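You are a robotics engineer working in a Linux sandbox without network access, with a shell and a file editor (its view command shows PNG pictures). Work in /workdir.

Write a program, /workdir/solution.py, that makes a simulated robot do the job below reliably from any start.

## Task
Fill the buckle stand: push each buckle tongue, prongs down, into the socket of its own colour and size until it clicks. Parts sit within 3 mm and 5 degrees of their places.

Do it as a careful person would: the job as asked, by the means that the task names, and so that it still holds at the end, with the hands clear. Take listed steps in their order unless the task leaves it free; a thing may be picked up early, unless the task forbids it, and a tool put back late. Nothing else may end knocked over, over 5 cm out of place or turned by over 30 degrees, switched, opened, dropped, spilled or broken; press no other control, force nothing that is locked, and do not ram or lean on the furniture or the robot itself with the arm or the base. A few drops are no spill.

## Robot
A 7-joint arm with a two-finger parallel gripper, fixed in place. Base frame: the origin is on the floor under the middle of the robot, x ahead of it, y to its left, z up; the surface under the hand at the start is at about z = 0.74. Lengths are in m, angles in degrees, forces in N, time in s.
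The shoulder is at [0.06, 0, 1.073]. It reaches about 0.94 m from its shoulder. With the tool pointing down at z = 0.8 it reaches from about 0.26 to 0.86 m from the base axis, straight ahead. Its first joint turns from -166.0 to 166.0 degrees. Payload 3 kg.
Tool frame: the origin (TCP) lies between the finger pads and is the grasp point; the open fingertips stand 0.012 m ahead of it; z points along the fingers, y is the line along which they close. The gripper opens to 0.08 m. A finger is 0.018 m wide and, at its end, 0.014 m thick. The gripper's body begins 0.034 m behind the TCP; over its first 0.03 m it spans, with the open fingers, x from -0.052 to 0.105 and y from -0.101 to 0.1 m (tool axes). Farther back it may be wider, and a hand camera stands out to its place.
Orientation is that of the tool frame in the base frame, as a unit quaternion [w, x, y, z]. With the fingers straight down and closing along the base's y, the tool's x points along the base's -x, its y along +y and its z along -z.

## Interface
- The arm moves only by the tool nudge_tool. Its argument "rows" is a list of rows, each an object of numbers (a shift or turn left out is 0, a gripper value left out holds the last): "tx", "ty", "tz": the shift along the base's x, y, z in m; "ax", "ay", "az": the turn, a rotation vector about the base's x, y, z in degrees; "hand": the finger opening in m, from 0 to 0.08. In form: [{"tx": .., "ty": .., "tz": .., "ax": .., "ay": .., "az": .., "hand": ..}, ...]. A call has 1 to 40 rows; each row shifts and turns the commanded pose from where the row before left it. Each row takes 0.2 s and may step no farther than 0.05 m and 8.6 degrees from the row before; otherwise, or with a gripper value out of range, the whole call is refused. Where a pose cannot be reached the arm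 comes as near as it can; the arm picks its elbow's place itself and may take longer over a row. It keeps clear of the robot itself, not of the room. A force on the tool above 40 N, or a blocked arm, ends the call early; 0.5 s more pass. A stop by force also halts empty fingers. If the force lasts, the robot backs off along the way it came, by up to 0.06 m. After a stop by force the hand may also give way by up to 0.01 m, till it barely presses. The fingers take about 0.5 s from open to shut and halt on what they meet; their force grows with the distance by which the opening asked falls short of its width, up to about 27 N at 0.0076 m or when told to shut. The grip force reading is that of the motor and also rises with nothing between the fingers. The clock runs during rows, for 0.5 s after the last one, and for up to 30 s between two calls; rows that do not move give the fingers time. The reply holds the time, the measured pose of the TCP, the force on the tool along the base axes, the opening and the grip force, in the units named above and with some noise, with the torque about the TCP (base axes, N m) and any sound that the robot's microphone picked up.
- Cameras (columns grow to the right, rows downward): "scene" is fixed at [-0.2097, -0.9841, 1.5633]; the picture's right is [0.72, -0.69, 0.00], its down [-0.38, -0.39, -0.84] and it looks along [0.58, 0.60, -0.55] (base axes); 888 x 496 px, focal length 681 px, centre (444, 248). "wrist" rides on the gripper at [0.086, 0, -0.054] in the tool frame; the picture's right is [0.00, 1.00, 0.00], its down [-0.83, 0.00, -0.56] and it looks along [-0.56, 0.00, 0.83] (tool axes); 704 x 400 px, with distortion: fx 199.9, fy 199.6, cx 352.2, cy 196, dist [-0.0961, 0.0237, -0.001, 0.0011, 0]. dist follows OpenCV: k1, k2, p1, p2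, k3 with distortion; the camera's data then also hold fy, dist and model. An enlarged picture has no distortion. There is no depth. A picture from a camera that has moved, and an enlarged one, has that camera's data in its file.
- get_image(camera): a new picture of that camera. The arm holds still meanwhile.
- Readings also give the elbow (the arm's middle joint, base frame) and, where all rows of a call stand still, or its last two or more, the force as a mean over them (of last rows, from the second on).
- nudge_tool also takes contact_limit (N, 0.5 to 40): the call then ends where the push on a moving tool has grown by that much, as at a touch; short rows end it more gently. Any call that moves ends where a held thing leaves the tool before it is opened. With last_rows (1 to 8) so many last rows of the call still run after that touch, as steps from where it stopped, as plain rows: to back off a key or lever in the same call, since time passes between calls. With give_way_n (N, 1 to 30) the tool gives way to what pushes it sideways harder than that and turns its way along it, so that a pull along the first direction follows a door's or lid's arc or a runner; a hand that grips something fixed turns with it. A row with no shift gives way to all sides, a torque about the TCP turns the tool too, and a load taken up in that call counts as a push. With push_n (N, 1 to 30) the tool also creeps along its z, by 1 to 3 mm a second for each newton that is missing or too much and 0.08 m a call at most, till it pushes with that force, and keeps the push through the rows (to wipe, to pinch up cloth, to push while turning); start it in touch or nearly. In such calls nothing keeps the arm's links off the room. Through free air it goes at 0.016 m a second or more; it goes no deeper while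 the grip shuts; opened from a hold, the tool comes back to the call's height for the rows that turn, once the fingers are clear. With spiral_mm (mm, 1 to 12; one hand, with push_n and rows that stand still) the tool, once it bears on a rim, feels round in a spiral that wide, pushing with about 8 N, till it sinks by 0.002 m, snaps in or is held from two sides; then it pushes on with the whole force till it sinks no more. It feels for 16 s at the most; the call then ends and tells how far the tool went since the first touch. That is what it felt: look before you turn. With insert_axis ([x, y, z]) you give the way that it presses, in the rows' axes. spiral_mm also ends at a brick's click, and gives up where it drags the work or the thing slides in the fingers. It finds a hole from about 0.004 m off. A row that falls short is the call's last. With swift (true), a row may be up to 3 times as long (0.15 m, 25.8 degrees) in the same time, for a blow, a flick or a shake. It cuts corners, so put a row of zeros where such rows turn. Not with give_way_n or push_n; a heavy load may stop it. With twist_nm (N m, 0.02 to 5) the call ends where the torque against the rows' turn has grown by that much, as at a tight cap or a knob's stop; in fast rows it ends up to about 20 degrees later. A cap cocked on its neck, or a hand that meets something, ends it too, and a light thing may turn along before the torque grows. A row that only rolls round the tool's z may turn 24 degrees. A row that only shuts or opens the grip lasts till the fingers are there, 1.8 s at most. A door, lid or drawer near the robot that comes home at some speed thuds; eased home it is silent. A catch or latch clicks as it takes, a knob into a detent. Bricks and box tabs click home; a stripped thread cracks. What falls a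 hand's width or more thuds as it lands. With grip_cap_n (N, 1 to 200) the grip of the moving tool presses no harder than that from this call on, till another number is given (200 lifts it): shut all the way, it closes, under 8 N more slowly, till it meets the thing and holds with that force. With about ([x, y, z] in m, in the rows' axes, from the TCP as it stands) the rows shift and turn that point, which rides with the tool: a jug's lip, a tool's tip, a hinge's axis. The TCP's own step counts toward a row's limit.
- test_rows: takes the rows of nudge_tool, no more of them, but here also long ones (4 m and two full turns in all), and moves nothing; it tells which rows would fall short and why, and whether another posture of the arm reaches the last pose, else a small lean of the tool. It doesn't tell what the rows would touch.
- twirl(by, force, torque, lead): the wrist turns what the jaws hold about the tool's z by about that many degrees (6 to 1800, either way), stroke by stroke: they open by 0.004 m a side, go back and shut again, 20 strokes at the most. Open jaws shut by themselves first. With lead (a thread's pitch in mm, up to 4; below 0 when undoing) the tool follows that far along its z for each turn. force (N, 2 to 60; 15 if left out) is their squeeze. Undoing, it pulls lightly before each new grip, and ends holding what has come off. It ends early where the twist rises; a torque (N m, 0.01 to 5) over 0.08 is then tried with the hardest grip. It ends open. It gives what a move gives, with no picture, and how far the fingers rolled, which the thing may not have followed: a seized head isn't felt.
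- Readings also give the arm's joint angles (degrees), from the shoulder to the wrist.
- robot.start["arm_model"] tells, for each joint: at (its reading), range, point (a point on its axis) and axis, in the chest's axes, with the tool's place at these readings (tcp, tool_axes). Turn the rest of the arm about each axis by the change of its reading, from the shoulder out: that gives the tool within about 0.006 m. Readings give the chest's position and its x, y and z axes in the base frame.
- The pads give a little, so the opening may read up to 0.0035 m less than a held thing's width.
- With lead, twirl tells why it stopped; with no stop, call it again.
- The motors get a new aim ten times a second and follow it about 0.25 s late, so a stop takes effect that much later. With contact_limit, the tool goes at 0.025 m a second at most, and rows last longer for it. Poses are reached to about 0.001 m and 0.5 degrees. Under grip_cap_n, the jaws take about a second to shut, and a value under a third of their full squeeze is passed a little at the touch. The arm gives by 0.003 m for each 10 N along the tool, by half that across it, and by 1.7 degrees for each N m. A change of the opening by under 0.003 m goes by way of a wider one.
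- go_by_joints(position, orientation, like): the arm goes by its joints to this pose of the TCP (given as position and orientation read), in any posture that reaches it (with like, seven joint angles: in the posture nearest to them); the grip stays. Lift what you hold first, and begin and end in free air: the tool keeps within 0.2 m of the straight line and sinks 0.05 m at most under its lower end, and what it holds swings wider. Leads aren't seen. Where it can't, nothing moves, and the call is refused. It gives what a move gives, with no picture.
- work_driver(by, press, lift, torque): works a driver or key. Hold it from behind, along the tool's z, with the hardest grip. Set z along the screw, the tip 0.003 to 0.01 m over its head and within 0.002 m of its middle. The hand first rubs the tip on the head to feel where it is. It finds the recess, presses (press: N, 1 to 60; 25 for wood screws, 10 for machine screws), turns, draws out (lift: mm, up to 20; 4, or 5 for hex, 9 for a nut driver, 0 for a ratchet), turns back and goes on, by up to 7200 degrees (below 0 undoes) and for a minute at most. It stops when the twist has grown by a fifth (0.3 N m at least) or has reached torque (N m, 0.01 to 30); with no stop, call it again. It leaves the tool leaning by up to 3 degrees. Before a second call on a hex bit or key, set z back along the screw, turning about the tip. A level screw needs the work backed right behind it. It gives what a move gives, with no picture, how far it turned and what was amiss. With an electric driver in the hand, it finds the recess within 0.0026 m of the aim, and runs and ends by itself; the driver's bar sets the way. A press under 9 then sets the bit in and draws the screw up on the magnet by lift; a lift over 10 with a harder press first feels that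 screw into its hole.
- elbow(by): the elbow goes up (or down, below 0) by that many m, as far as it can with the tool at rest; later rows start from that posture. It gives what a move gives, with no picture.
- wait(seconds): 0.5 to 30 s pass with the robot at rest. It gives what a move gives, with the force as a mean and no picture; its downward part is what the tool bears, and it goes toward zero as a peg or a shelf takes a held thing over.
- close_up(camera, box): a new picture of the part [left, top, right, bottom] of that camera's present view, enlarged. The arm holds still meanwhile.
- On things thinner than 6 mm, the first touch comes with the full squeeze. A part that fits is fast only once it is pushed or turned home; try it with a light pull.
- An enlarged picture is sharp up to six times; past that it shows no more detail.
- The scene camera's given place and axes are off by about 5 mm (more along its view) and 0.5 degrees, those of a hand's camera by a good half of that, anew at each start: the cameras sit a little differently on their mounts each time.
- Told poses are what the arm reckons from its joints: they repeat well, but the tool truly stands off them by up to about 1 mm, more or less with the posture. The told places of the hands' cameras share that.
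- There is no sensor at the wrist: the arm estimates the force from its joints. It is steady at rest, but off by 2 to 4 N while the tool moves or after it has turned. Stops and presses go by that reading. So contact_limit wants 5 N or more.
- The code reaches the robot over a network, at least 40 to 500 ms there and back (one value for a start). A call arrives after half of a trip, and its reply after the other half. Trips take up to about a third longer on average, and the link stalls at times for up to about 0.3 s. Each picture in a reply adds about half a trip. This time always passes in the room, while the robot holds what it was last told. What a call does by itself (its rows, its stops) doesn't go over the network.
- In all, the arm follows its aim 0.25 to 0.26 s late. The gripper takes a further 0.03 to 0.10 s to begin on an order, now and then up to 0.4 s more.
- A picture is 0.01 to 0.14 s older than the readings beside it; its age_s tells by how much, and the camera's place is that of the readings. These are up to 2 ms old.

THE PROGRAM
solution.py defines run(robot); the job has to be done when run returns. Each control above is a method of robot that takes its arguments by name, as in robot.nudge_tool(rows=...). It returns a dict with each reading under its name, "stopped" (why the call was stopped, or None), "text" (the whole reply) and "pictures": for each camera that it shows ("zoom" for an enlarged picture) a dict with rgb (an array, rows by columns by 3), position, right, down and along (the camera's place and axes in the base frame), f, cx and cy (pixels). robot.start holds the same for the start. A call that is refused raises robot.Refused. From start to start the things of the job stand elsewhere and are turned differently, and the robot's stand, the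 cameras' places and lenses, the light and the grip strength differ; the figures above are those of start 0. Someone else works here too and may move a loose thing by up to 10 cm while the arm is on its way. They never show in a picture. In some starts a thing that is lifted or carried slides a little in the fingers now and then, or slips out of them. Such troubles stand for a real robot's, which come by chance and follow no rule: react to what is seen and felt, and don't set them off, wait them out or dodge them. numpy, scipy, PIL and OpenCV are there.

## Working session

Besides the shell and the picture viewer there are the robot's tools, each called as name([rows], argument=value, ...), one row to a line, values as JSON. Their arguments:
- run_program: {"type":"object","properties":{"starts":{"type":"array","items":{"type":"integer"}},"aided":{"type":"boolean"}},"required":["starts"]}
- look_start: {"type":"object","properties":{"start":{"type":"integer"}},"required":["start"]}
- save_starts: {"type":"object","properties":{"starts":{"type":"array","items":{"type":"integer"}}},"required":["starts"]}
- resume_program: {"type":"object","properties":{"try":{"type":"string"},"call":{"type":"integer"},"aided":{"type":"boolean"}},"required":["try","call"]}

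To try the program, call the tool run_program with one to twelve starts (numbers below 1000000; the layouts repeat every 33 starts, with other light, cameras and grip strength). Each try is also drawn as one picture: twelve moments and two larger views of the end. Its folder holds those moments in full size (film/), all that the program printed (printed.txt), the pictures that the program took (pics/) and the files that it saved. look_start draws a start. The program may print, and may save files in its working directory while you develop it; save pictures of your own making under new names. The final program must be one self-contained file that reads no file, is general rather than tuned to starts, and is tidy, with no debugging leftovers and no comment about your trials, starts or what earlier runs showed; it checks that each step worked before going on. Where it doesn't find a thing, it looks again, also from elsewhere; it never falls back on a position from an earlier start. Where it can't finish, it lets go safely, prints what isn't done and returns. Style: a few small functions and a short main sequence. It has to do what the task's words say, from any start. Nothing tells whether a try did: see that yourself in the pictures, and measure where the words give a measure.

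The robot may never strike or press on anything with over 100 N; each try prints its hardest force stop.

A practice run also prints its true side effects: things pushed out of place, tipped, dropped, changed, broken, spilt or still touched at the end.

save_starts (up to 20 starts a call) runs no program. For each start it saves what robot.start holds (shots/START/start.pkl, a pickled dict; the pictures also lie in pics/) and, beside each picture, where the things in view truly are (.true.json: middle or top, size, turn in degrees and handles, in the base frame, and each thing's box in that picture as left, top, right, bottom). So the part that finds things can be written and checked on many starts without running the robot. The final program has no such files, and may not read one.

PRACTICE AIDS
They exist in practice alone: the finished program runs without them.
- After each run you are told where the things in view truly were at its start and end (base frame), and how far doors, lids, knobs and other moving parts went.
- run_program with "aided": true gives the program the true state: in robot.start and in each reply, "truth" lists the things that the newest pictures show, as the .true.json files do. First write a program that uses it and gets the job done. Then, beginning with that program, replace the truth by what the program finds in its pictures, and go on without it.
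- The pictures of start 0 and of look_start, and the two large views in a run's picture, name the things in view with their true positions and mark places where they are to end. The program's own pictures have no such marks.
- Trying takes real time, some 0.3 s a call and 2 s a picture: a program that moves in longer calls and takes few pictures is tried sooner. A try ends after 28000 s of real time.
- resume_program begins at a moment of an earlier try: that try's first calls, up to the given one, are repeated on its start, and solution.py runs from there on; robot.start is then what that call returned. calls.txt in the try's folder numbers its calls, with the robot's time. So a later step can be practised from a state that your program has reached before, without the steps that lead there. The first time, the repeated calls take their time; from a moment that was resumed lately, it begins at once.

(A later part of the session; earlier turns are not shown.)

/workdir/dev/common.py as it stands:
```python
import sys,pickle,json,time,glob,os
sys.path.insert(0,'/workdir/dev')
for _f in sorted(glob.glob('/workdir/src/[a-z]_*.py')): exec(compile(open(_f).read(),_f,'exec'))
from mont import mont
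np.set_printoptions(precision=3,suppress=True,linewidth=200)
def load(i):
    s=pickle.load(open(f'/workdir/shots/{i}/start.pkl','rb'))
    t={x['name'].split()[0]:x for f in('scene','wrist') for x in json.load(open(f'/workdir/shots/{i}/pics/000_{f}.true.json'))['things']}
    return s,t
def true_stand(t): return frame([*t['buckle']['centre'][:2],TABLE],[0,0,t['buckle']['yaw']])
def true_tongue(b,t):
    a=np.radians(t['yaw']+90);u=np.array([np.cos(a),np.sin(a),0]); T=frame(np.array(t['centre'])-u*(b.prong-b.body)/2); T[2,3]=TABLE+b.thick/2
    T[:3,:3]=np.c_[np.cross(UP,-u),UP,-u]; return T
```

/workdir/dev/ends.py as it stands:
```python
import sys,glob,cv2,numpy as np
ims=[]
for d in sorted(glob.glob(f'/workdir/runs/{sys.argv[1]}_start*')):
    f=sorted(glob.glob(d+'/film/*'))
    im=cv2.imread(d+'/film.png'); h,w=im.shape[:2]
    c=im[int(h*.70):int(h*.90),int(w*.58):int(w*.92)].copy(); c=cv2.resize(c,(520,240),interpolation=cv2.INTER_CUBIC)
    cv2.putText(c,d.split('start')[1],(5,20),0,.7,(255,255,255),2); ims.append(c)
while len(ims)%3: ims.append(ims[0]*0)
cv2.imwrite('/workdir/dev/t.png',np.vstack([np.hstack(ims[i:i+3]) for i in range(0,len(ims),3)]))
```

run_program(starts=[400,401,402,403,404,405,406,407,408,409,410,411])

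```text
start 400: the program ran to its end; ended at 284 s after 205 calls; force stops 0; side effects: none; picture: runs/039_start400/film.png
truly, at the start (base frame, m): buckle stand middle [0.566, -0.121, 0.781], turned -99.0 degrees; orange buckle tongue middle [0.384, -0.437, 0.746], turned -61.0 degrees; green buckle tongue middle [0.427, 0.169, 0.746], turned -95.0 degrees; red buckle tongue middle [0.571, -0.415, 0.747], turned -88.0 degrees; blue buckle tongue middle [0.606, 0.206, 0.747], turned -113.0 degrees; black buckle tongue middle [0.438, -0.06, 0.748], turned -81.0 degrees
truly, at the end (base frame, m): buckle stand middle [0.566, -0.121, 0.781], turned -99.0 degrees; orange buckle tongue middle [0.587, 0.01, 0.805], turned 80.0 degrees; green buckle tongue middle [0.579, -0.042, 0.807], turned 81.0 degrees; red buckle tongue middle [0.569, -0.099, 0.81], turned 81.0 degrees; blue buckle tongue middle [0.559, -0.163, 0.812], turned 81.0 degrees; black buckle tongue middle [0.547, -0.237, 0.817], turned 81.0 degrees; leaflet middle [0.753, -0.125, 0.873], turned -88.0 degrees
All five tongues are home.

start 401: the program ran to its end; ended at 242 s after 207 calls; force stops 0; side effects: none; picture: runs/039_start401/film.png
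truly, at the start (base frame, m): buckle stand middle [0.579, 0.446, 0.781], turned -47.0 degrees; orange buckle tongue middle [0.774, 0.226, 0.746], turned 11.0 degrees; green buckle tongue middle [0.378, 0.555, 0.746], turned -89.0 degrees; red buckle tongue middle [0.662, 0.215, 0.747], turned -53.0 degrees; blue buckle tongue middle [0.503, 0.739, 0.747], turned -65.0 degrees; black buckle tongue middle [0.531, 0.299, 0.748], turned -73.0 degrees
truly, at the end (base frame, m): buckle stand middle [0.579, 0.446, 0.781], turned -47.0 degrees; orange buckle tongue middle [0.489, 0.544, 0.805], turned 132.0 degrees; green buckle tongue middle [0.524, 0.505, 0.807], turned 133.0 degrees; red buckle tongue middle [0.564, 0.462, 0.81], turned 132.0 degrees; blue buckle tongue middle [0.608, 0.414, 0.812], turned 133.0 degrees; black buckle tongue middle [0.658, 0.36, 0.817], turned 133.0 degrees; leaflet middle [0.771, 0.499, 0.873], turned -45.0 degrees
All five tongues are home.

start 402: the program ran to its end; ended at 274 s after 214 calls; force stops 0; side effects: none; picture: runs/039_start402/film.png
truly, at the start (base frame, m): buckle stand middle [0.698, 0.26, 0.781], turned -38.0 degrees; orange buckle tongue middle [0.798, 0.069, 0.746], turned -22.0 degrees; green buckle tongue middle [0.393, 0.332, 0.746], turned -37.0 degrees; red buckle tongue middle [0.946, 0.048, 0.747], turned -51.0 degrees; blue buckle tongue middle [0.518, 0.445, 0.747], turned -27.0 degrees; black buckle tongue middle [0.64, 0.073, 0.748], turned -64.0 degrees
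truly, at the end (base frame, m): buckle stand middle [0.697, 0.26, 0.781], turned -38.0 degrees; orange buckle tongue middle [0.593, 0.342, 0.805], turned 142.0 degrees; green buckle tongue middle [0.634, 0.309, 0.807], turned 142.0 degrees; red buckle tongue middle [0.68, 0.273, 0.81], turned 141.0 degrees; blue buckle tongue middle [0.731, 0.233, 0.812], turned 142.0 degrees; black buckle tongue middle [0.789, 0.187, 0.817], turned 142.0 degrees; leaflet middle [0.833, 0.382, 0.873], turned -46.0 degrees
All five tongues are home.

start 403: the program ran to its end; ended at 261 s after 216 calls; force stops 0; side effects: none; picture: runs/039_start403/film.png
truly, at the start (base frame, m): buckle stand middle [0.439, 0.518, 0.781], turned -32.0 degrees; orange buckle tongue middle [0.593, 0.299, 0.746], turned -38.0 degrees; green buckle tongue middle [0.184, 0.543, 0.746], turned -49.0 degrees; red buckle tongue middle [0.728, 0.433, 0.747], turned -54.0 degrees; blue buckle tongue middle [0.16, 0.76, 0.747], turned -11.0 degrees; black buckle tongue middle [0.308, 0.42, 0.748], turned -71.0 degrees
truly, at the end (base frame, m): buckle stand middle [0.439, 0.518, 0.781], turned -32.0 degrees; orange buckle tongue middle [0.327, 0.589, 0.805], turned 148.0 degrees; green buckle tongue middle [0.371, 0.561, 0.807], turned 147.0 degrees; red buckle tongue middle [0.42, 0.529, 0.81], turned 148.0 degrees; blue buckle tongue middle [0.475, 0.495, 0.812], turned 148.0 degrees; black buckle tongue middle [0.538, 0.455, 0.817], turned 148.0 degrees; leaflet middle [0.572, 0.671, 0.873], turned -45.0 degrees
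All five tongues are home.

start 404: the program ran to its end; ended at 286 s after 215 calls; force stops 0; side effects: none; picture: runs/039_start404/film.png
truly, at the start (base frame, m): buckle stand middle [0.538, 0.34, 0.781], turned -40.0 degrees; orange buckle tongue middle [0.649, -0.032, 0.746], turned -32.0 degrees; green buckle tongue middle [0.34, 0.473, 0.746], turned -76.0 degrees; red buckle tongue middle [0.772, 0.081, 0.747], turned -99.0 degrees; blue buckle tongue middle [0.378, 0.595, 0.747], turned -60.0 degrees; black buckle tongue middle [0.55, 0.141, 0.748], turned -55.0 degrees; leaflet middle [0.739, 0.401, 0.873], turned -43.0 degrees
truly, at the end (base frame, m): buckle stand middle [0.538, 0.34, 0.781], turned -40.0 degrees; orange buckle tongue middle [0.436, 0.425, 0.805], turned 140.0 degrees; green buckle tongue middle [0.477, 0.392, 0.807], turned 140.0 degrees; red buckle tongue middle [0.521, 0.354, 0.81], turned 140.0 degrees; blue buckle tongue middle [0.571, 0.312, 0.812], turned 140.0 degrees; black buckle tongue middle [0.628, 0.265, 0.817], turned 140.0 degrees; leaflet middle [0.739, 0.401, 0.873], turned -43.0 degrees
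All five tongues are home.

start 405: the program ran to its end; ended at 321 s after 205 calls; force stops 0; side effects: none; picture: runs/039_start405/film.png
truly, at the start (base frame, m): buckle stand middle [0.59, 0.222, 0.781], turned -38.0 degrees; orange buckle tongue middle [0.658, -0.113, 0.746], turned -28.0 degrees; green buckle tongue middle [0.253, 0.308, 0.746], turned -42.0 degrees; red buckle tongue middle [0.787, 0.012, 0.747], turned -42.0 degrees; blue buckle tongue middle [0.468, 0.503, 0.747], turned -9.0 degrees; black buckle tongue middle [0.535, 0.104, 0.748], turned -71.0 degrees
truly, at the end (base frame, m): buckle stand middle [0.59, 0.222, 0.781], turned -38.0 degrees; orange buckle tongue middle [0.485, 0.304, 0.805], turned 142.0 degrees; green buckle tongue middle [0.526, 0.272, 0.807], turned 141.0 degrees; red buckle tongue middle [0.572, 0.235, 0.81], turned 141.0 degrees; blue buckle tongue middle [0.623, 0.195, 0.812], turned 142.0 degrees; black buckle tongue middle [0.681, 0.149, 0.817], turned 142.0 degrees; leaflet middle [0.767, 0.309, 0.873], turned -42.0 degrees
All five tongues are home.

start 406: the program ran to its end; ended at 222 s after 194 calls; force stops 0; side effects: none; picture: runs/039_start406/film.png
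truly, at the start (base frame, m): buckle stand middle [0.698, 0.266, 0.781], turned -36.0 degrees; orange buckle tongue middle [0.71, 0.025, 0.746], turned 7.0 degrees; green buckle tongue middle [0.426, 0.295, 0.746], turned -26.0 degrees; red buckle tongue middle [0.851, 0.108, 0.747], turned -47.0 degrees; blue buckle tongue middle [0.527, 0.551, 0.747], turned -35.0 degrees; black buckle tongue middle [0.569, 0.149, 0.748], turned -61.0 degrees
truly, at the end (base frame, m): buckle stand middle [0.698, 0.266, 0.781], turned -36.0 degrees; orange buckle tongue middle [0.59, 0.343, 0.805], turned 145.0 degrees; green buckle tongue middle [0.633, 0.313, 0.807], turned 144.0 degrees; red buckle tongue middle [0.68, 0.279, 0.81], turned 144.0 degrees; blue buckle tongue middle [0.733, 0.241, 0.812], turned 145.0 degrees; black buckle tongue middle [0.793, 0.197, 0.817], turned 144.0 degrees; leaflet middle [0.819, 0.424, 0.873], turned -45.0 degrees
All five tongues are home.

start 407: the program ran to its end; ended at 388 s after 269 calls; force stops 0; side effects: none; picture: runs/039_start407/film.png
truly, at the start (base frame, m): buckle stand middle [0.451, 0.502, 0.781], turned -55.0 degrees; orange buckle tongue middle [0.693, 0.177, 0.746], turned -55.0 degrees; green buckle tongue middle [0.266, 0.461, 0.746], turned -24.0 degrees; red buckle tongue middle [0.8, 0.352, 0.747], turned -100.0 degrees; blue buckle tongue middle [0.31, 0.673, 0.747], turned -45.0 degrees; black buckle tongue middle [0.409, 0.334, 0.748], turned -63.0 degrees
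truly, at the end (base frame, m): buckle stand middle [0.451, 0.502, 0.781], turned -55.0 degrees; orange buckle tongue middle [0.375, 0.611, 0.805], turned 125.0 degrees; green buckle tongue middle [0.405, 0.568, 0.807], turned 124.0 degrees; red buckle tongue middle [0.438, 0.52, 0.81], turned 125.0 degrees; blue buckle tongue middle [0.475, 0.466, 0.812], turned 125.0 degrees; black buckle tongue middle [0.517, 0.406, 0.817], turned 125.0 degrees; leaflet middle [0.599, 0.622, 0.873], turned -44.0 degrees
All five tongues are home.

start 408: the program ran to its end; ended at 307 s after 238 calls; force stops 0; side effects: none; picture: runs/039_start408/film.png
truly, at the start (base frame, m): buckle stand middle [0.559, 0.374, 0.781], turned 136.0 degrees; orange buckle tongue middle [0.71, 0.171, 0.746], turned -22.0 degrees; green buckle tongue middle [0.326, 0.611, 0.746], turned -97.0 degrees; red buckle tongue middle [0.818, 0.205, 0.747], turned -49.0 degrees; blue buckle tongue middle [0.431, 0.704, 0.747], turned -44.0 degrees; black buckle tongue middle [0.446, 0.26, 0.748], turned -35.0 degrees; leaflet middle [0.649, 0.529, 0.873], turned -42.0 degrees
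truly, at the end (base frame, m): buckle stand middle [0.558, 0.374, 0.781], turned 136.0 degrees; orange buckle tongue middle [0.654, 0.282, 0.805], turned 136.0 degrees; green buckle tongue middle [0.616, 0.318, 0.807], turned 136.0 degrees; red buckle tongue middle [0.574, 0.359, 0.81], turned 136.0 degrees; blue buckle tongue middle [0.528, 0.404, 0.812], turned 136.0 degrees; black buckle tongue middle [0.474, 0.456, 0.817], turned 136.0 degrees; leaflet middle [0.649, 0.529, 0.873], turned -42.0 degrees
All five tongues are home.

start 409: the program ran to its end; ended at 301 s after 217 calls; force stops 0; side effects: none; picture: runs/039_start409/film.png
truly, at the start (base frame, m): buckle stand middle [0.719, 0.207, 0.781], turned 138.0 degrees; orange buckle tongue middle [0.798, -0.062, 0.746], turned -29.0 degrees; green buckle tongue middle [0.395, 0.324, 0.746], turned -64.0 degrees; red buckle tongue middle [0.864, -0.023, 0.747], turned -43.0 degrees; blue buckle tongue middle [0.462, 0.533, 0.747], turned -47.0 degrees; black buckle tongue middle [0.502, 0.258, 0.748], turned -30.0 degrees
truly, at the end (base frame, m): buckle stand middle [0.719, 0.207, 0.781], turned 138.0 degrees; orange buckle tongue middle [0.818, 0.117, 0.805], turned 138.0 degrees; green buckle tongue middle [0.779, 0.153, 0.807], turned 138.0 degrees; red buckle tongue middle [0.736, 0.192, 0.81], turned 138.0 degrees; blue buckle tongue middle [0.687, 0.236, 0.812], turned 138.0 degrees; black buckle tongue middle [0.633, 0.285, 0.817], turned 138.0 degrees; leaflet middle [0.823, 0.343, 0.873], turned -45.0 degrees
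All five tongues are home.

start 410: the program ran to its end; ended at 245 s after 203 calls; force stops 0; side effects: none; picture: runs/039_start410/film.png
truly, at the start (base frame, m): buckle stand middle [0.623, -0.23, 0.781], turned -93.0 degrees; orange buckle tongue middle [0.448, -0.445, 0.746], turned -30.0 degrees; green buckle tongue middle [0.45, 0.12, 0.746], turned -99.0 degrees; red buckle tongue middle [0.711, -0.477, 0.747], turned -120.0 degrees; blue buckle tongue middle [0.676, 0.171, 0.747], turned -102.0 degrees; black buckle tongue middle [0.482, -0.26, 0.748], turned -59.0 degrees; leaflet middle [0.808, -0.205, 0.873], turned -88.0 degrees
truly, at the end (base frame, m): buckle stand middle [0.623, -0.23, 0.781], turned -93.0 degrees; orange buckle tongue middle [0.63, -0.097, 0.805], turned 87.0 degrees; green buckle tongue middle [0.627, -0.15, 0.807], turned 87.0 degrees; red buckle tongue middle [0.624, -0.208, 0.81], turned 87.0 degrees; blue buckle tongue middle [0.621, -0.273, 0.812], turned 88.0 degrees; black buckle tongue middle [0.618, -0.347, 0.817], turned 87.0 degrees; leaflet middle [0.808, -0.205, 0.873], turned -88.0 degrees
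All five tongues are home.

start 411: the program ran to its end; ended at 285 s after 200 calls; force stops 0; side effects: none; picture: runs/039_start411/film.png
truly, at the start (base frame, m): buckle stand middle [0.626, 0.197, 0.781], turned -51.0 degrees; orange buckle tongue middle [0.719, -0.032, 0.746], turned -47.0 degrees; green buckle tongue middle [0.259, 0.434, 0.746], turned -93.0 degrees; red buckle tongue middle [0.604, 0.032, 0.747], turned -97.0 degrees; blue buckle tongue middle [0.381, 0.518, 0.747], turned -37.0 degrees; black buckle tongue middle [0.417, 0.249, 0.748], turned -57.0 degrees
truly, at the end (base frame, m): buckle stand middle [0.626, 0.197, 0.781], turned -51.0 degrees; orange buckle tongue middle [0.542, 0.3, 0.805], turned 130.0 degrees; green buckle tongue middle [0.575, 0.259, 0.807], turned 129.0 degrees; red buckle tongue middle [0.612, 0.214, 0.81], turned 129.0 degrees; blue buckle tongue middle [0.653, 0.163, 0.812], turned 129.0 degrees; black buckle tongue middle [0.7, 0.106, 0.817], turned 129.0 degrees; leaflet middle [0.724, 0.352, 0.873], turned -44.0 degrees
All five tongues are home.
```

```bash
cd /workdir; grep -E "lay_do|black" runs/038_start391/log.txt | tail -22 | cut -c1-170; python dev/ends.py 039
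```

```text
115 t196 let_go/lay_do/grip 1x{hand0.0575} p[0.608 0.1088 0.7588] e[-0.8 -0.4 0.1] F[-0.5 0.3 1.1] g0.0577 q[ 18 40 4 114 -65 54 -32]   
   121 wrist pick/find_t/spot_t guess black 0.34 at [0.3629 0.0487 0.754 ] up [-0.05  0.78  0.62] yaw -218.8 
   190 scene pick/spot_t guess black 0.75 at [0.2601 0.259  0.7496] up [ 0.    1.   -0.01] yaw -38.0 
   197 wrist pick/find_t/spot_t guess black 0.62 at [0.2633 0.2581 0.7486] up [-0.  1.  0.] yaw -38.1 
   201 wrist pick guess black 0.22 at [0.2663 0.2577 0.7568] up [0.01 0.87 0.49] yaw -31.2 
   203 wrist pick/measur fit black 0.83 moved [1.  0.8 0.7] [ 0.7 -0.  -0.1]
204 t346 let_go/lay_do/travel/swing [ 44 19 8 143 -3 70 2] p[0.2206 0.211 0.8084] e[-0.2 -0.1 0.1] F[ 0.3 -0.2 0.1] g0.0577 q[ 44 19 9 143 -3 70 2]   
205 t348 let_go/lay_do/travel/swing [ 34 21 6 138 -22 69 -11] p[0.3392 0.1645 0.8071] e[ 0.7 -0.3 -0.3] F[-1.1 -0.3 0.7] g0.0577 q[ 33 22 7 138 -22 70 -10]   
206 t350 let_go/lay_do/travel/swing [ 25 25 5 131 -41 66 -23] p[0.4559 0.1178 0.8066] e[-0.3 -0.6 0.1] F[ 0. -0.2 -0.1] g0.0577 q[ 25 25 4 131 -41 66 -23]   
207 t351 let_go/lay_do/travel/swing [ 17 31 4 122 -61 61 -36] p[0.5745 0.0714 0.8054] e[ 0.6 -0.7 -0.2] F[-1. -0.5 0.3] g0.0577 q[ 17 31 4 122 -61 61 -36]   
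208 t352 let_go/lay_do/travel/swing [ 18 34 5 116 -63 58 -36] p[0.6087 0.1087 0.8051] e[ 0.3 0.4 -0.5] F[-0.3 -0.4 0.7] g0.0577 q[ 18 34 4 116 -63 57 -36]   
209 t357 let_go/lay_do/move 18x{tz-0.0029}{contact_limit6} p[0.6085 0.1086 0.7618] e[-0.2 -0.1 9.1] F[ 0.5 -0.3 1.1] g0.0577 q[ 19 40 3 114 -65 56 -32] stopped in row 17:
210 t358 let_go/lay_do/grip 1x{hand0.0757} p[0.6085 0.1086 0.7618] e[-0.2 -0. -0. ] F[ 0.9 -0.5 0.2] g0.0756 q[ 19 40 3 114 -65 56 -32]   
   213 scene pick/spot_t guess black 0.26 at [0.5717 0.1116 0.7621] up [ 0.49  0.87 -0.01] yaw -229.6 
   214 scene pick/spot_t guess black 0.17 at [0.7216 0.1206 0.7613] up [-0.58  0.8  -0.12] yaw -150.2 
   215 scene pick/spot_t guess black 0.20 at [0.456  0.3776 0.7468] up [ 0.  1. -0.] yaw -223.8 
   217 wrist pick/find_t/spot_t guess black 0.58 at [0.6068 0.1194 0.7496] up [-0.  1. -0.] yaw 16.4 
   222 wrist pick/find_t/spot_t guess black 0.75 at [0.606  0.1195 0.7492] up [0. 1. 0.] yaw 16.4 
   226 wrist pick guess black 0.79 at [0.6057 0.1196 0.7493] up [ 0.  1. -0.] yaw 16.5 
   228 wrist pick/measur fit black 0.89 moved [-0.   0.1 -0.1] [-0.3  0.   0.1]
   236 wrist insert/push_h/align/measur fit black 0.92 moved [ 0.  -0.1 -0. ] [ 0.1 -0.  -0.1]
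   239 wrist insert/push_h/align/measur fit black 0.91 moved [-0. -0. -0.] [-0.2 -0.  -0.2]
```

View /workdir/dev/t.png

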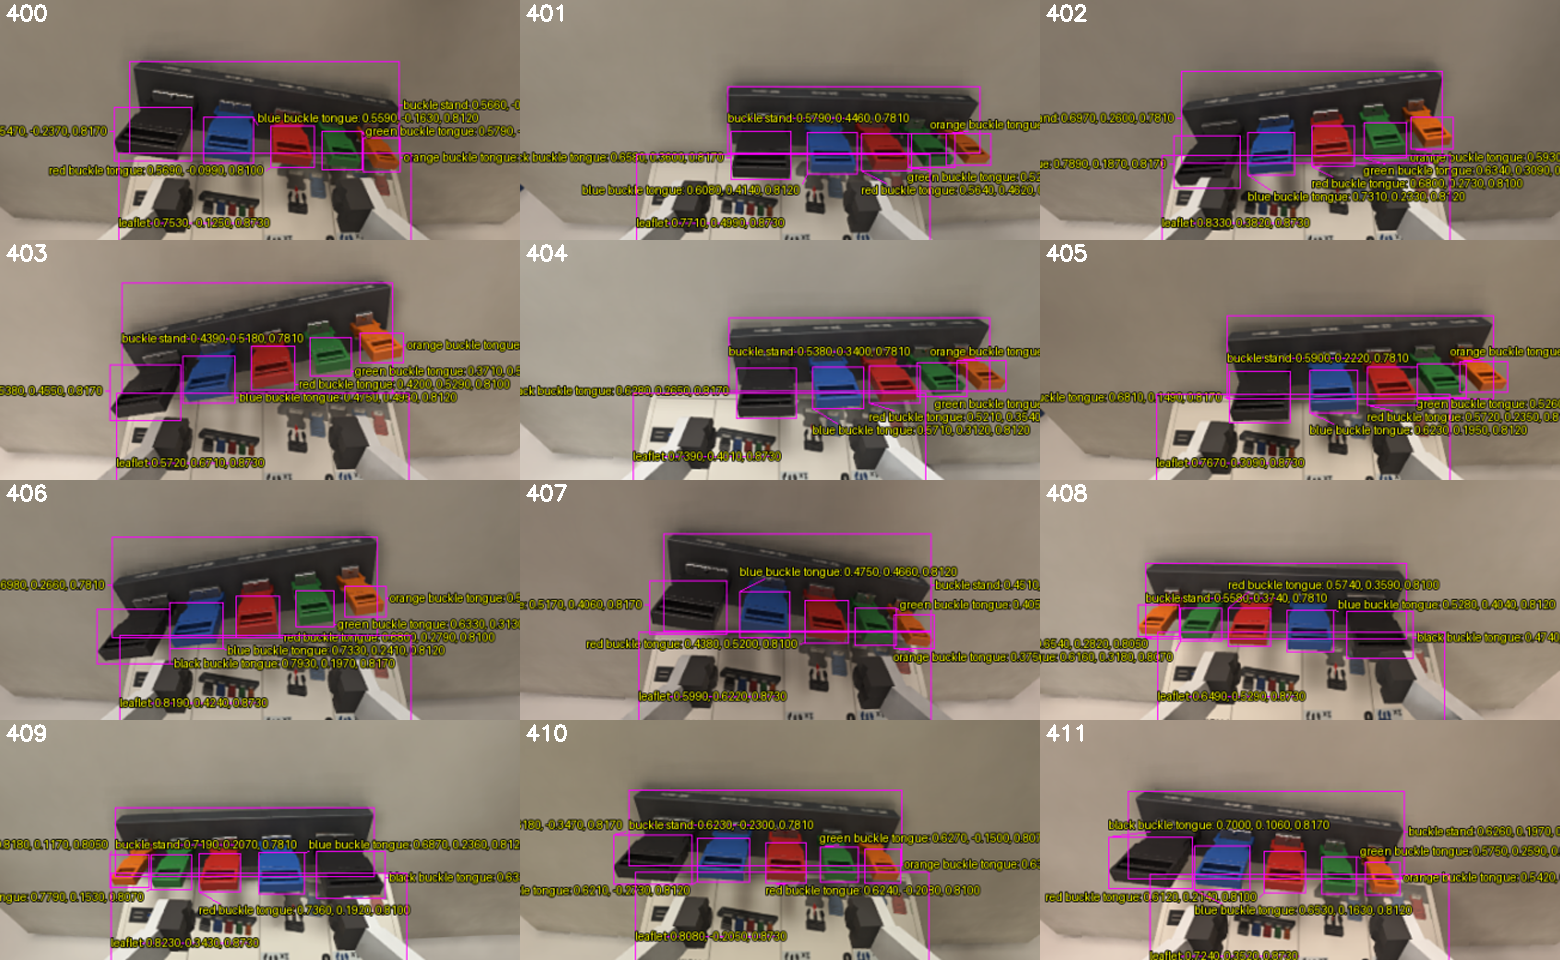

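```bash
cd /workdir; python dev/show.py 038_start391 "[190,197,201,217,222,226]" 3 0.72; sed -n '/^ *21[0-9] /p;/^ *22[0-3] /p' runs/038_start391/log.txt | cut -c1-170
```

```text
210 t358 let_go/lay_do/grip 1x{hand0.0757} p[0.6085 0.1086 0.7618] e[-0.2 -0. -0. ] F[ 0.9 -0.5 0.2] g0.0756 q[ 19 40 3 114 -65 56 -32]   
211 t360 let_go/move 2x{tx-0.0001, tz0.025, ax-0.0556} p[0.6079 0.1082 0.8117] e[-0.6 -0.4 -0.1] F[1.8 0.6 0.6] g0.0756 q[ 18 33 4 117 -62 57 -36]   
   213 scene pick/spot_t guess black 0.26 at [0.5717 0.1116 0.7621] up [ 0.49  0.87 -0.01] yaw -229.6 
   214 scene pick/spot_t guess black 0.17 at [0.7216 0.1206 0.7613] up [-0.58  0.8  -0.12] yaw -150.2 
   215 scene pick/spot_t guess black 0.20 at [0.456  0.3776 0.7468] up [ 0.  1. -0.] yaw -223.8 
   216 wrist pick/find_t/spot_t stand unseen
   217 wrist pick/find_t/spot_t guess black 0.58 at [0.6068 0.1194 0.7496] up [-0.  1. -0.] yaw 16.4 
218 t382 pick/travel/swing [ 12 34 3 110 -25 56 -12] p[0.6108 0.1036 0.81 ] e[0.6 0.1 0.2] F[-0.3 0.3 -0.3] g0.0756 q[ 12 34 3 110 -26 56 -12]   
219 t384 pick/travel/swing [ 6 35 1 108 13 57 12] p[0.6119 0.0984 0.8083] e[-0.4 -0.2 0.2] F[-0.3 0.8 -1.1] g0.0756 q[ 5 35 2 108 13 57 12]   
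220 t386 pick/travel/swing [ -1 36 -1 111 50 62 36] p[0.6147 0.0937 0.8065] e[0.3 0. 0.2] F[ 0.3 2. -2.3] g0.0756 q[ -1 36 0 111 50 61 36]   
   221 wrist pick/find_t/spot_t stand unseen
   222 wrist pick/find_t/spot_t guess black 0.75 at [0.606  0.1195 0.7492] up [0. 1. 0.] yaw 16.4 
223 t390 pick/move 1x{tx-0.0008, ty0.0001, tz-0.025, ax-0.1577, ay-0.1111} p[0.6139 0.094 0.782 ] e[0.4 0.2 0.7] F[ 0.4 1.3 -1.2] g0.0756 q[ -2 39 0 110 50 60 35]   
```

View /workdir/dev/t.png

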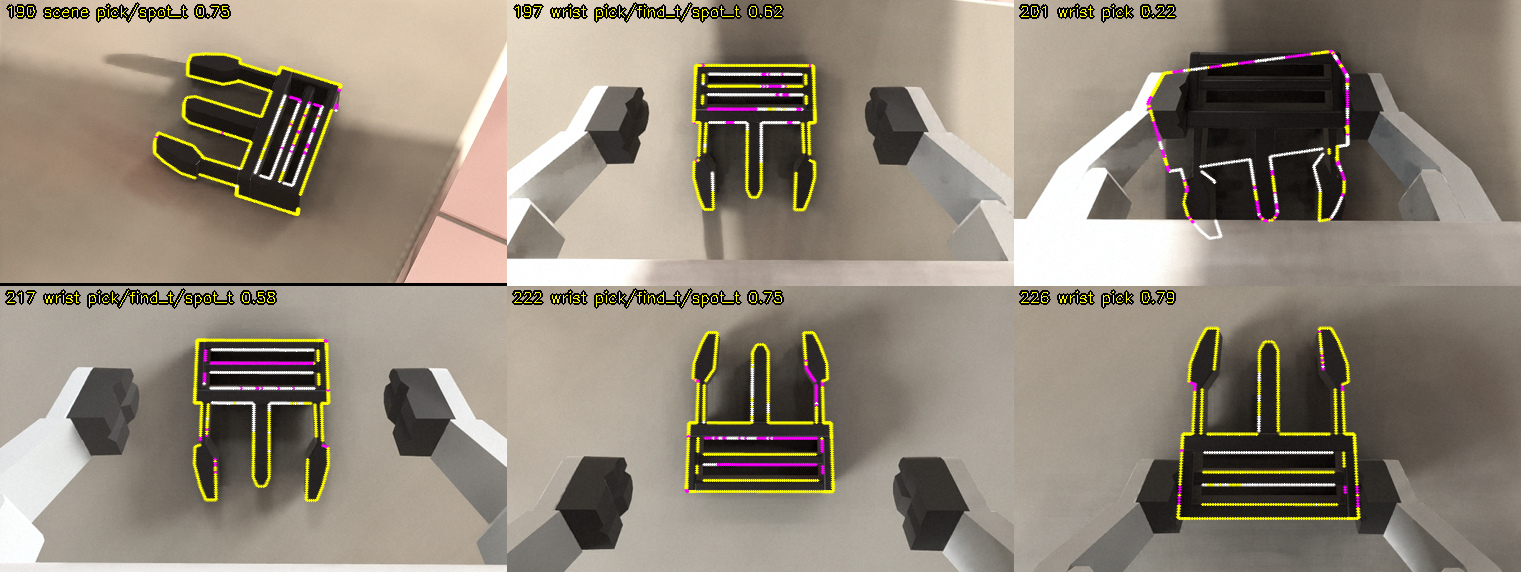

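run_program(starts=[412,413,414,415,416,417,418,419,420,421,422,423])

```text
start 412: the program ran to its end; ended at 255 s after 212 calls; force stops 0; side effects: none; picture: runs/040_start412/film.png
truly, at the start (base frame, m): buckle stand middle [0.686, 0.224, 0.781], turned -49.0 degrees; orange buckle tongue middle [0.804, -0.078, 0.746], turned -43.0 degrees; green buckle tongue middle [0.438, 0.355, 0.746], turned -59.0 degrees; red buckle tongue middle [0.9, -0.039, 0.747], turned -56.0 degrees; blue buckle tongue middle [0.466, 0.272, 0.747], turned -60.0 degrees; black buckle tongue middle [0.58, 0.088, 0.748], turned -86.0 degrees
truly, at the end (base frame, m): buckle stand middle [0.686, 0.224, 0.781], turned -49.0 degrees; orange buckle tongue middle [0.598, 0.324, 0.805], turned 132.0 degrees; green buckle tongue middle [0.633, 0.284, 0.807], turned 132.0 degrees; red buckle tongue middle [0.671, 0.24, 0.81], turned 131.0 degrees; blue buckle tongue middle [0.714, 0.191, 0.812], turned 132.0 degrees; black buckle tongue middle [0.763, 0.136, 0.817], turned 131.0 degrees; leaflet middle [0.814, 0.337, 0.873], turned -45.0 degrees
All five tongues are home.

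start 413: the program ran to its end; ended at 338 s after 268 calls; force stops 0; side effects: none; picture: runs/040_start413/film.png
truly, at the start (base frame, m): buckle stand middle [0.77, -0.185, 0.781], turned -98.0 degrees; orange buckle tongue middle [0.657, -0.551, 0.746], turned -56.0 degrees; green buckle tongue middle [0.598, 0.072, 0.746], turned -88.0 degrees; red buckle tongue middle [0.75, -0.446, 0.747], turned -128.0 degrees; blue buckle tongue middle [0.832, 0.048, 0.747], turned -71.0 degrees; black buckle tongue middle [0.635, -0.164, 0.748], turned -62.0 degrees
truly, at the end (base frame, m): buckle stand middle [0.77, -0.185, 0.781], turned -98.0 degrees; orange buckle tongue middle [0.79, -0.054, 0.805], turned 81.0 degrees; green buckle tongue middle [0.782, -0.105, 0.807], turned 81.0 degrees; red buckle tongue middle [0.773, -0.163, 0.81], turned 82.0 degrees; blue buckle tongue middle [0.764, -0.228, 0.812], turned 82.0 degrees; black buckle tongue middle [0.753, -0.301, 0.817], turned 82.0 degrees; leaflet middle [0.96, -0.265, 0.873], turned -92.0 degrees
All five tongues are home.

start 414: the program ran to its end; ended at 309 s after 228 calls; force stops 1, the hardest at 40 N; side effects: none; picture: runs/040_start414/film.png
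truly, at the start (base frame, m): buckle stand middle [0.71, 0.247, 0.781], turned -43.0 degrees; orange buckle tongue middle [0.812, 0.044, 0.746], turned -25.0 degrees; green buckle tongue middle [0.477, 0.362, 0.746], turned -46.0 degrees; red buckle tongue middle [0.926, 0.131, 0.747], turned -66.0 degrees; blue buckle tongue middle [0.466, 0.554, 0.747], turned -36.0 degrees; black buckle tongue middle [0.547, 0.225, 0.748], turned -18.0 degrees
truly, at the end (base frame, m): buckle stand middle [0.71, 0.247, 0.781], turned -43.0 degrees; orange buckle tongue middle [0.612, 0.337, 0.805], turned 138.0 degrees; green buckle tongue middle [0.65, 0.301, 0.807], turned 137.0 degrees; red buckle tongue middle [0.694, 0.262, 0.81], turned 138.0 degrees; blue buckle tongue middle [0.741, 0.218, 0.812], turned 138.0 degrees; black buckle tongue middle [0.796, 0.168, 0.817], turned 137.0 degrees; leaflet middle [0.803, 0.419, 0.873], turned -48.0 degrees
All five tongues are home.

start 415: the program ran to its end; ended at 269 s after 229 calls; force stops 0; side effects: none; picture: runs/040_start415/film.png
truly, at the start (base frame, m): buckle stand middle [0.343, 0.634, 0.781], turned -10.0 degrees; orange buckle tongue middle [0.596, 0.465, 0.746], turned 38.0 degrees; green buckle tongue middle [0.107, 0.568, 0.746], turned -50.0 degrees; red buckle tongue middle [0.589, 0.616, 0.747], turned -4.0 degrees; blue buckle tongue middle [0.03, 0.617, 0.747], turned -17.0 degrees; black buckle tongue middle [0.228, 0.46, 0.748], turned -36.0 degrees
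truly, at the end (base frame, m): buckle stand middle [0.343, 0.633, 0.781], turned -10.0 degrees; orange buckle tongue middle [0.212, 0.657, 0.805], turned 170.0 degrees; green buckle tongue middle [0.264, 0.648, 0.807], turned 170.0 degrees; red buckle tongue middle [0.321, 0.637, 0.81], turned 170.0 degrees; blue buckle tongue middle [0.385, 0.626, 0.812], turned 170.0 degrees; black buckle tongue middle [0.458, 0.613, 0.817], turned 170.0 degrees; leaflet middle [0.28, 0.829, 0.873], turned 0.0 degrees
All five tongues are home.

start 416: the program ran to its end; ended at 225 s after 188 calls; force stops 0; side effects: none; picture: runs/040_start416/film.png
truly, at the start (base frame, m): buckle stand middle [0.563, 0.562, 0.781], turned -43.0 degrees; orange buckle tongue middle [0.668, 0.272, 0.746], turned 8.0 degrees; green buckle tongue middle [0.275, 0.574, 0.746], turned -70.0 degrees; red buckle tongue middle [0.812, 0.331, 0.747], turned -56.0 degrees; blue buckle tongue middle [0.362, 0.716, 0.747], turned -16.0 degrees; black buckle tongue middle [0.481, 0.423, 0.748], turned -17.0 degrees
truly, at the end (base frame, m): buckle stand middle [0.562, 0.562, 0.781], turned -43.0 degrees; orange buckle tongue middle [0.466, 0.654, 0.805], turned 137.0 degrees; green buckle tongue middle [0.504, 0.618, 0.807], turned 137.0 degrees; red buckle tongue middle [0.546, 0.577, 0.81], turned 136.0 degrees; blue buckle tongue middle [0.594, 0.533, 0.812], turned 137.0 degrees; black buckle tongue middle [0.647, 0.482, 0.817], turned 137.0 degrees; leaflet middle [0.671, 0.69, 0.873], turned -43.0 degrees
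All five tongues are home.

start 417: the program ran to its end; ended at 376 s after 224 calls; force stops 0; side effects: none; picture: runs/040_start417/film.png
truly, at the start (base frame, m): buckle stand middle [0.669, -0.258, 0.781], turned -89.0 degrees; orange buckle tongue middle [0.523, -0.479, 0.746], turned -57.0 degrees; green buckle tongue middle [0.577, 0.067, 0.746], turned -118.0 degrees; red buckle tongue middle [0.739, -0.472, 0.747], turned -98.0 degrees; blue buckle tongue middle [0.586, -0.032, 0.747], turned -43.0 degrees; black buckle tongue middle [0.55, -0.187, 0.748], turned -86.0 degrees
truly, at the end (base frame, m): buckle stand middle [0.669, -0.258, 0.781], turned -89.0 degrees; orange buckle tongue middle [0.667, -0.125, 0.805], turned 91.0 degrees; green buckle tongue middle [0.668, -0.177, 0.807], turned 91.0 degrees; red buckle tongue middle [0.669, -0.236, 0.81], turned 91.0 degrees; blue buckle tongue middle [0.67, -0.301, 0.812], turned 91.0 degrees; black buckle tongue middle [0.671, -0.375, 0.817], turned 91.0 degrees; leaflet middle [0.846, -0.192, 0.873], turned -85.0 degrees
All five tongues are home.

start 418: the program ran to its end; ended at 282 s after 233 calls; force stops 0; side effects: none; picture: runs/040_start418/film.png
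truly, at the start (base frame, m): buckle stand middle [0.397, -0.592, 0.781], turned -131.0 degrees; orange buckle tongue middle [0.084, -0.745, 0.746], turned -104.0 degrees; green buckle tongue middle [0.473, -0.353, 0.746], turned -158.0 degrees; red buckle tongue middle [0.193, -0.708, 0.747], turned -166.0 degrees; blue buckle tongue middle [0.672, -0.478, 0.747], turned -94.0 degrees; black buckle tongue middle [0.219, -0.578, 0.748], turned -128.0 degrees
truly, at the end (base frame, m): buckle stand middle [0.397, -0.592, 0.781], turned -132.0 degrees; orange buckle tongue middle [0.485, -0.492, 0.805], turned 49.0 degrees; green buckle tongue middle [0.45, -0.531, 0.807], turned 49.0 degrees; red buckle tongue middle [0.412, -0.575, 0.81], turned 48.0 degrees; blue buckle tongue middle [0.369, -0.624, 0.812], turned 48.0 degrees; black buckle tongue middle [0.32, -0.679, 0.817], turned 49.0 degrees; leaflet middle [0.459, -0.787, 0.873], turned -135.0 degrees
All five tongues are home.

start 419: the program ran to its end; ended at 269 s after 230 calls; force stops 0; side effects: none; picture: runs/040_start419/film.png
truly, at the start (base frame, m): buckle stand middle [0.659, 0.217, 0.781], turned -51.0 degrees; orange buckle tongue middle [0.876, -0.039, 0.746], turned -32.0 degrees; green buckle tongue middle [0.463, 0.429, 0.746], turned -74.0 degrees; red buckle tongue middle [0.872, 0.044, 0.747], turned -60.0 degrees; blue buckle tongue middle [0.58, 0.467, 0.747], turned -35.0 degrees; black buckle tongue middle [0.664, 0.024, 0.748], turned -52.0 degrees
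truly, at the end (base frame, m): buckle stand middle [0.659, 0.217, 0.781], turned -51.0 degrees; orange buckle tongue middle [0.576, 0.321, 0.805], turned 129.0 degrees; green buckle tongue middle [0.609, 0.28, 0.807], turned 128.0 degrees; red buckle tongue middle [0.645, 0.234, 0.81], turned 128.0 degrees; blue buckle tongue middle [0.686, 0.184, 0.812], turned 129.0 degrees; black buckle tongue middle [0.732, 0.126, 0.817], turned 129.0 degrees; leaflet middle [0.861, 0.303, 0.873], turned -44.0 degrees
All five tongues are home.

start 420: the program ran to its end; ended at 359 s after 241 calls; force stops 0; side effects: none; picture: runs/040_start420/film.png
truly, at the start (base frame, m): buckle stand middle [0.56, 0.478, 0.781], turned -36.0 degrees; orange buckle tongue middle [0.818, 0.197, 0.746], turned -55.0 degrees; green buckle tongue middle [0.305, 0.559, 0.746], turned -79.0 degrees; red buckle tongue middle [0.695, 0.209, 0.747], turned -101.0 degrees; blue buckle tongue middle [0.396, 0.681, 0.747], turned -27.0 degrees; black buckle tongue middle [0.492, 0.33, 0.748], turned -17.0 degrees
truly, at the end (base frame, m): buckle stand middle [0.56, 0.478, 0.781], turned -36.0 degrees; orange buckle tongue middle [0.452, 0.555, 0.805], turned 145.0 degrees; green buckle tongue middle [0.494, 0.525, 0.807], turned 145.0 degrees; red buckle tongue middle [0.542, 0.491, 0.81], turned 144.0 degrees; blue buckle tongue middle [0.594, 0.453, 0.812], turned 144.0 degrees; black buckle tongue middle [0.654, 0.409, 0.817], turned 144.0 degrees; leaflet middle [0.744, 0.553, 0.873], turned -44.0 degrees
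All five tongues are home.

start 421: the program ran to its end; ended at 275 s after 220 calls; force stops 0; side effects: none; picture: runs/040_start421/film.png
truly, at the start (base frame, m): buckle stand middle [0.62, -0.154, 0.781], turned -88.0 degrees; orange buckle tongue middle [0.607, -0.374, 0.746], turned -79.0 degrees; green buckle tongue middle [0.551, 0.097, 0.746], turned -109.0 degrees; red buckle tongue middle [0.645, -0.467, 0.747], turned -144.0 degrees; blue buckle tongue middle [0.637, 0.158, 0.747], turned -96.0 degrees; black buckle tongue middle [0.498, -0.119, 0.748], turned -66.0 degrees; leaflet middle [0.797, -0.162, 0.873], turned -86.0 degrees
truly, at the end (base frame, m): buckle stand middle [0.62, -0.154, 0.781], turned -88.0 degrees; orange buckle tongue middle [0.616, -0.021, 0.805], turned 92.0 degrees; green buckle tongue middle [0.617, -0.073, 0.807], turned 92.0 degrees; red buckle tongue middle [0.619, -0.132, 0.81], turned 92.0 degrees; blue buckle tongue middle [0.621, -0.197, 0.812], turned 92.0 degrees; black buckle tongue middle [0.624, -0.271, 0.817], turned 92.0 degrees; leaflet middle [0.797, -0.162, 0.873], turned -86.0 degrees
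All five tongues are home.

start 422: the program ran to its end; ended at 355 s after 234 calls; force stops 0; side effects: none; picture: runs/040_start422/film.png
truly, at the start (base frame, m): buckle stand middle [0.624, -0.181, 0.781], turned 103.0 degrees; orange buckle tongue middle [0.495, -0.564, 0.746], turned -97.0 degrees; green buckle tongue middle [0.571, 0.1, 0.746], turned -73.0 degrees; red buckle tongue middle [0.641, -0.429, 0.747], turned -124.0 degrees; blue buckle tongue middle [0.662, 0.096, 0.747], turned -80.0 degrees; black buckle tongue middle [0.476, -0.193, 0.748], turned -112.0 degrees
truly, at the end (base frame, m): buckle stand middle [0.624, -0.181, 0.781], turned 103.0 degrees; orange buckle tongue middle [0.655, -0.31, 0.805], turned 103.0 degrees; green buckle tongue middle [0.643, -0.259, 0.807], turned 103.0 degrees; red buckle tongue middle [0.629, -0.202, 0.81], turned 103.0 degrees; blue buckle tongue middle [0.614, -0.139, 0.812], turned 103.0 degrees; black buckle tongue middle [0.597, -0.067, 0.817], turned 103.0 degrees; leaflet middle [0.829, -0.23, 0.873], turned -90.0 degrees
All five tongues are home.

start 423: the program ran to its end; ended at 355 s after 254 calls; force stops 0; side effects: none; picture: runs/040_start423/film.png
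truly, at the start (base frame, m): buckle stand middle [0.768, -0.23, 0.781], turned 80.0 degrees; orange buckle tongue middle [0.687, -0.539, 0.746], turned -42.0 degrees; green buckle tongue middle [0.746, 0.024, 0.746], turned -74.0 degrees; red buckle tongue middle [0.667, -0.453, 0.747], turned -129.0 degrees; blue buckle tongue middle [0.851, 0.008, 0.747], turned -48.0 degrees; black buckle tongue middle [0.619, -0.258, 0.748], turned -81.0 degrees
truly, at the end (base frame, m): buckle stand middle [0.768, -0.23, 0.781], turned 80.0 degrees; orange buckle tongue middle [0.745, -0.361, 0.805], turned 80.0 degrees; green buckle tongue middle [0.754, -0.309, 0.807], turned 80.0 degrees; red buckle tongue middle [0.764, -0.251, 0.81], turned 80.0 degrees; blue buckle tongue middle [0.775, -0.187, 0.812], turned 80.0 degrees; black buckle tongue middle [0.788, -0.115, 0.817], turned 80.0 degrees; leaflet middle [0.965, -0.269, 0.873], turned -90.0 degrees
Laying the orange tongue down: it has slipped out of the fingers
All five tongues are home.
```

```bash
cd /workdir; ls runs/040_start414 runs/040_start414/pics | head -20; head -c 900 runs/040_start414/calls.txt; echo; grep -niE "stop|40" runs/040_start414/calls.txt | grep -iE "stop" | cut -c1-330 | head -20; echo; grep -niE "left|slip|thud" runs/040_start423/calls.txt | cut -c1-300
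```

```text
runs/040_start414:
calls.txt
film
film.png
pics
printed.txt
solution.py

runs/040_start414/pics:
000_scene.json
000_scene.png
000_wrist.json
000_wrist.png
001_zoom.json
001_zoom.png
002_zoom.json
002_zoom.png
006_zoom.json
006_zoom.png
009_zoom.json
1 0.1 s close_up
2 0.7 s close_up
3 4.5 s go_by_joints
4 5.8 s go_by_joints
5 6.0 s close_up
6 7.5 s go_by_joints
7 9.1 s go_by_joints
8 9.2 s close_up
9 10.8 s go_by_joints
10 12.5 s go_by_joints
11 12.7 s close_up
12 16.1 s close_up
13 17.2 s close_up
14 18.0 s close_up
15 18.8 s close_up
16 21.8 s close_up
17 22.6 s close_up
18 23.8 s close_up
19 31.6 s close_up
20 32.6 s close_up
21 34.6 s nudge_tool
22 36.2 s go_by_joints
23 37.8 s go_by_joints
24 39.4 s go_by_joints
25 41.0 s go_by_joints
26 41.1 s close_up
27 42.2 s close_up
28 43.9 s nudge_tool
29 45.9 s nudge_tool
30 47.4 s nudge_tool
31 47.5 s close_up
32 49.2 s nudge_tool
33 49.4 s close_up
34 50.5 s go_by_joints
35 52.2 s go_by_joints
36 53.9 s go_by_joints
37 55.6 s go_by_joints
38 57.3 s go_by_joints
39 59.0 s go_by_joints
40 60.0 s go_by_joints
41 60.1 s close_up
42 60.4 s close_up
43 61.6 s nudge_tool
44 61.7 s close_up
4
```

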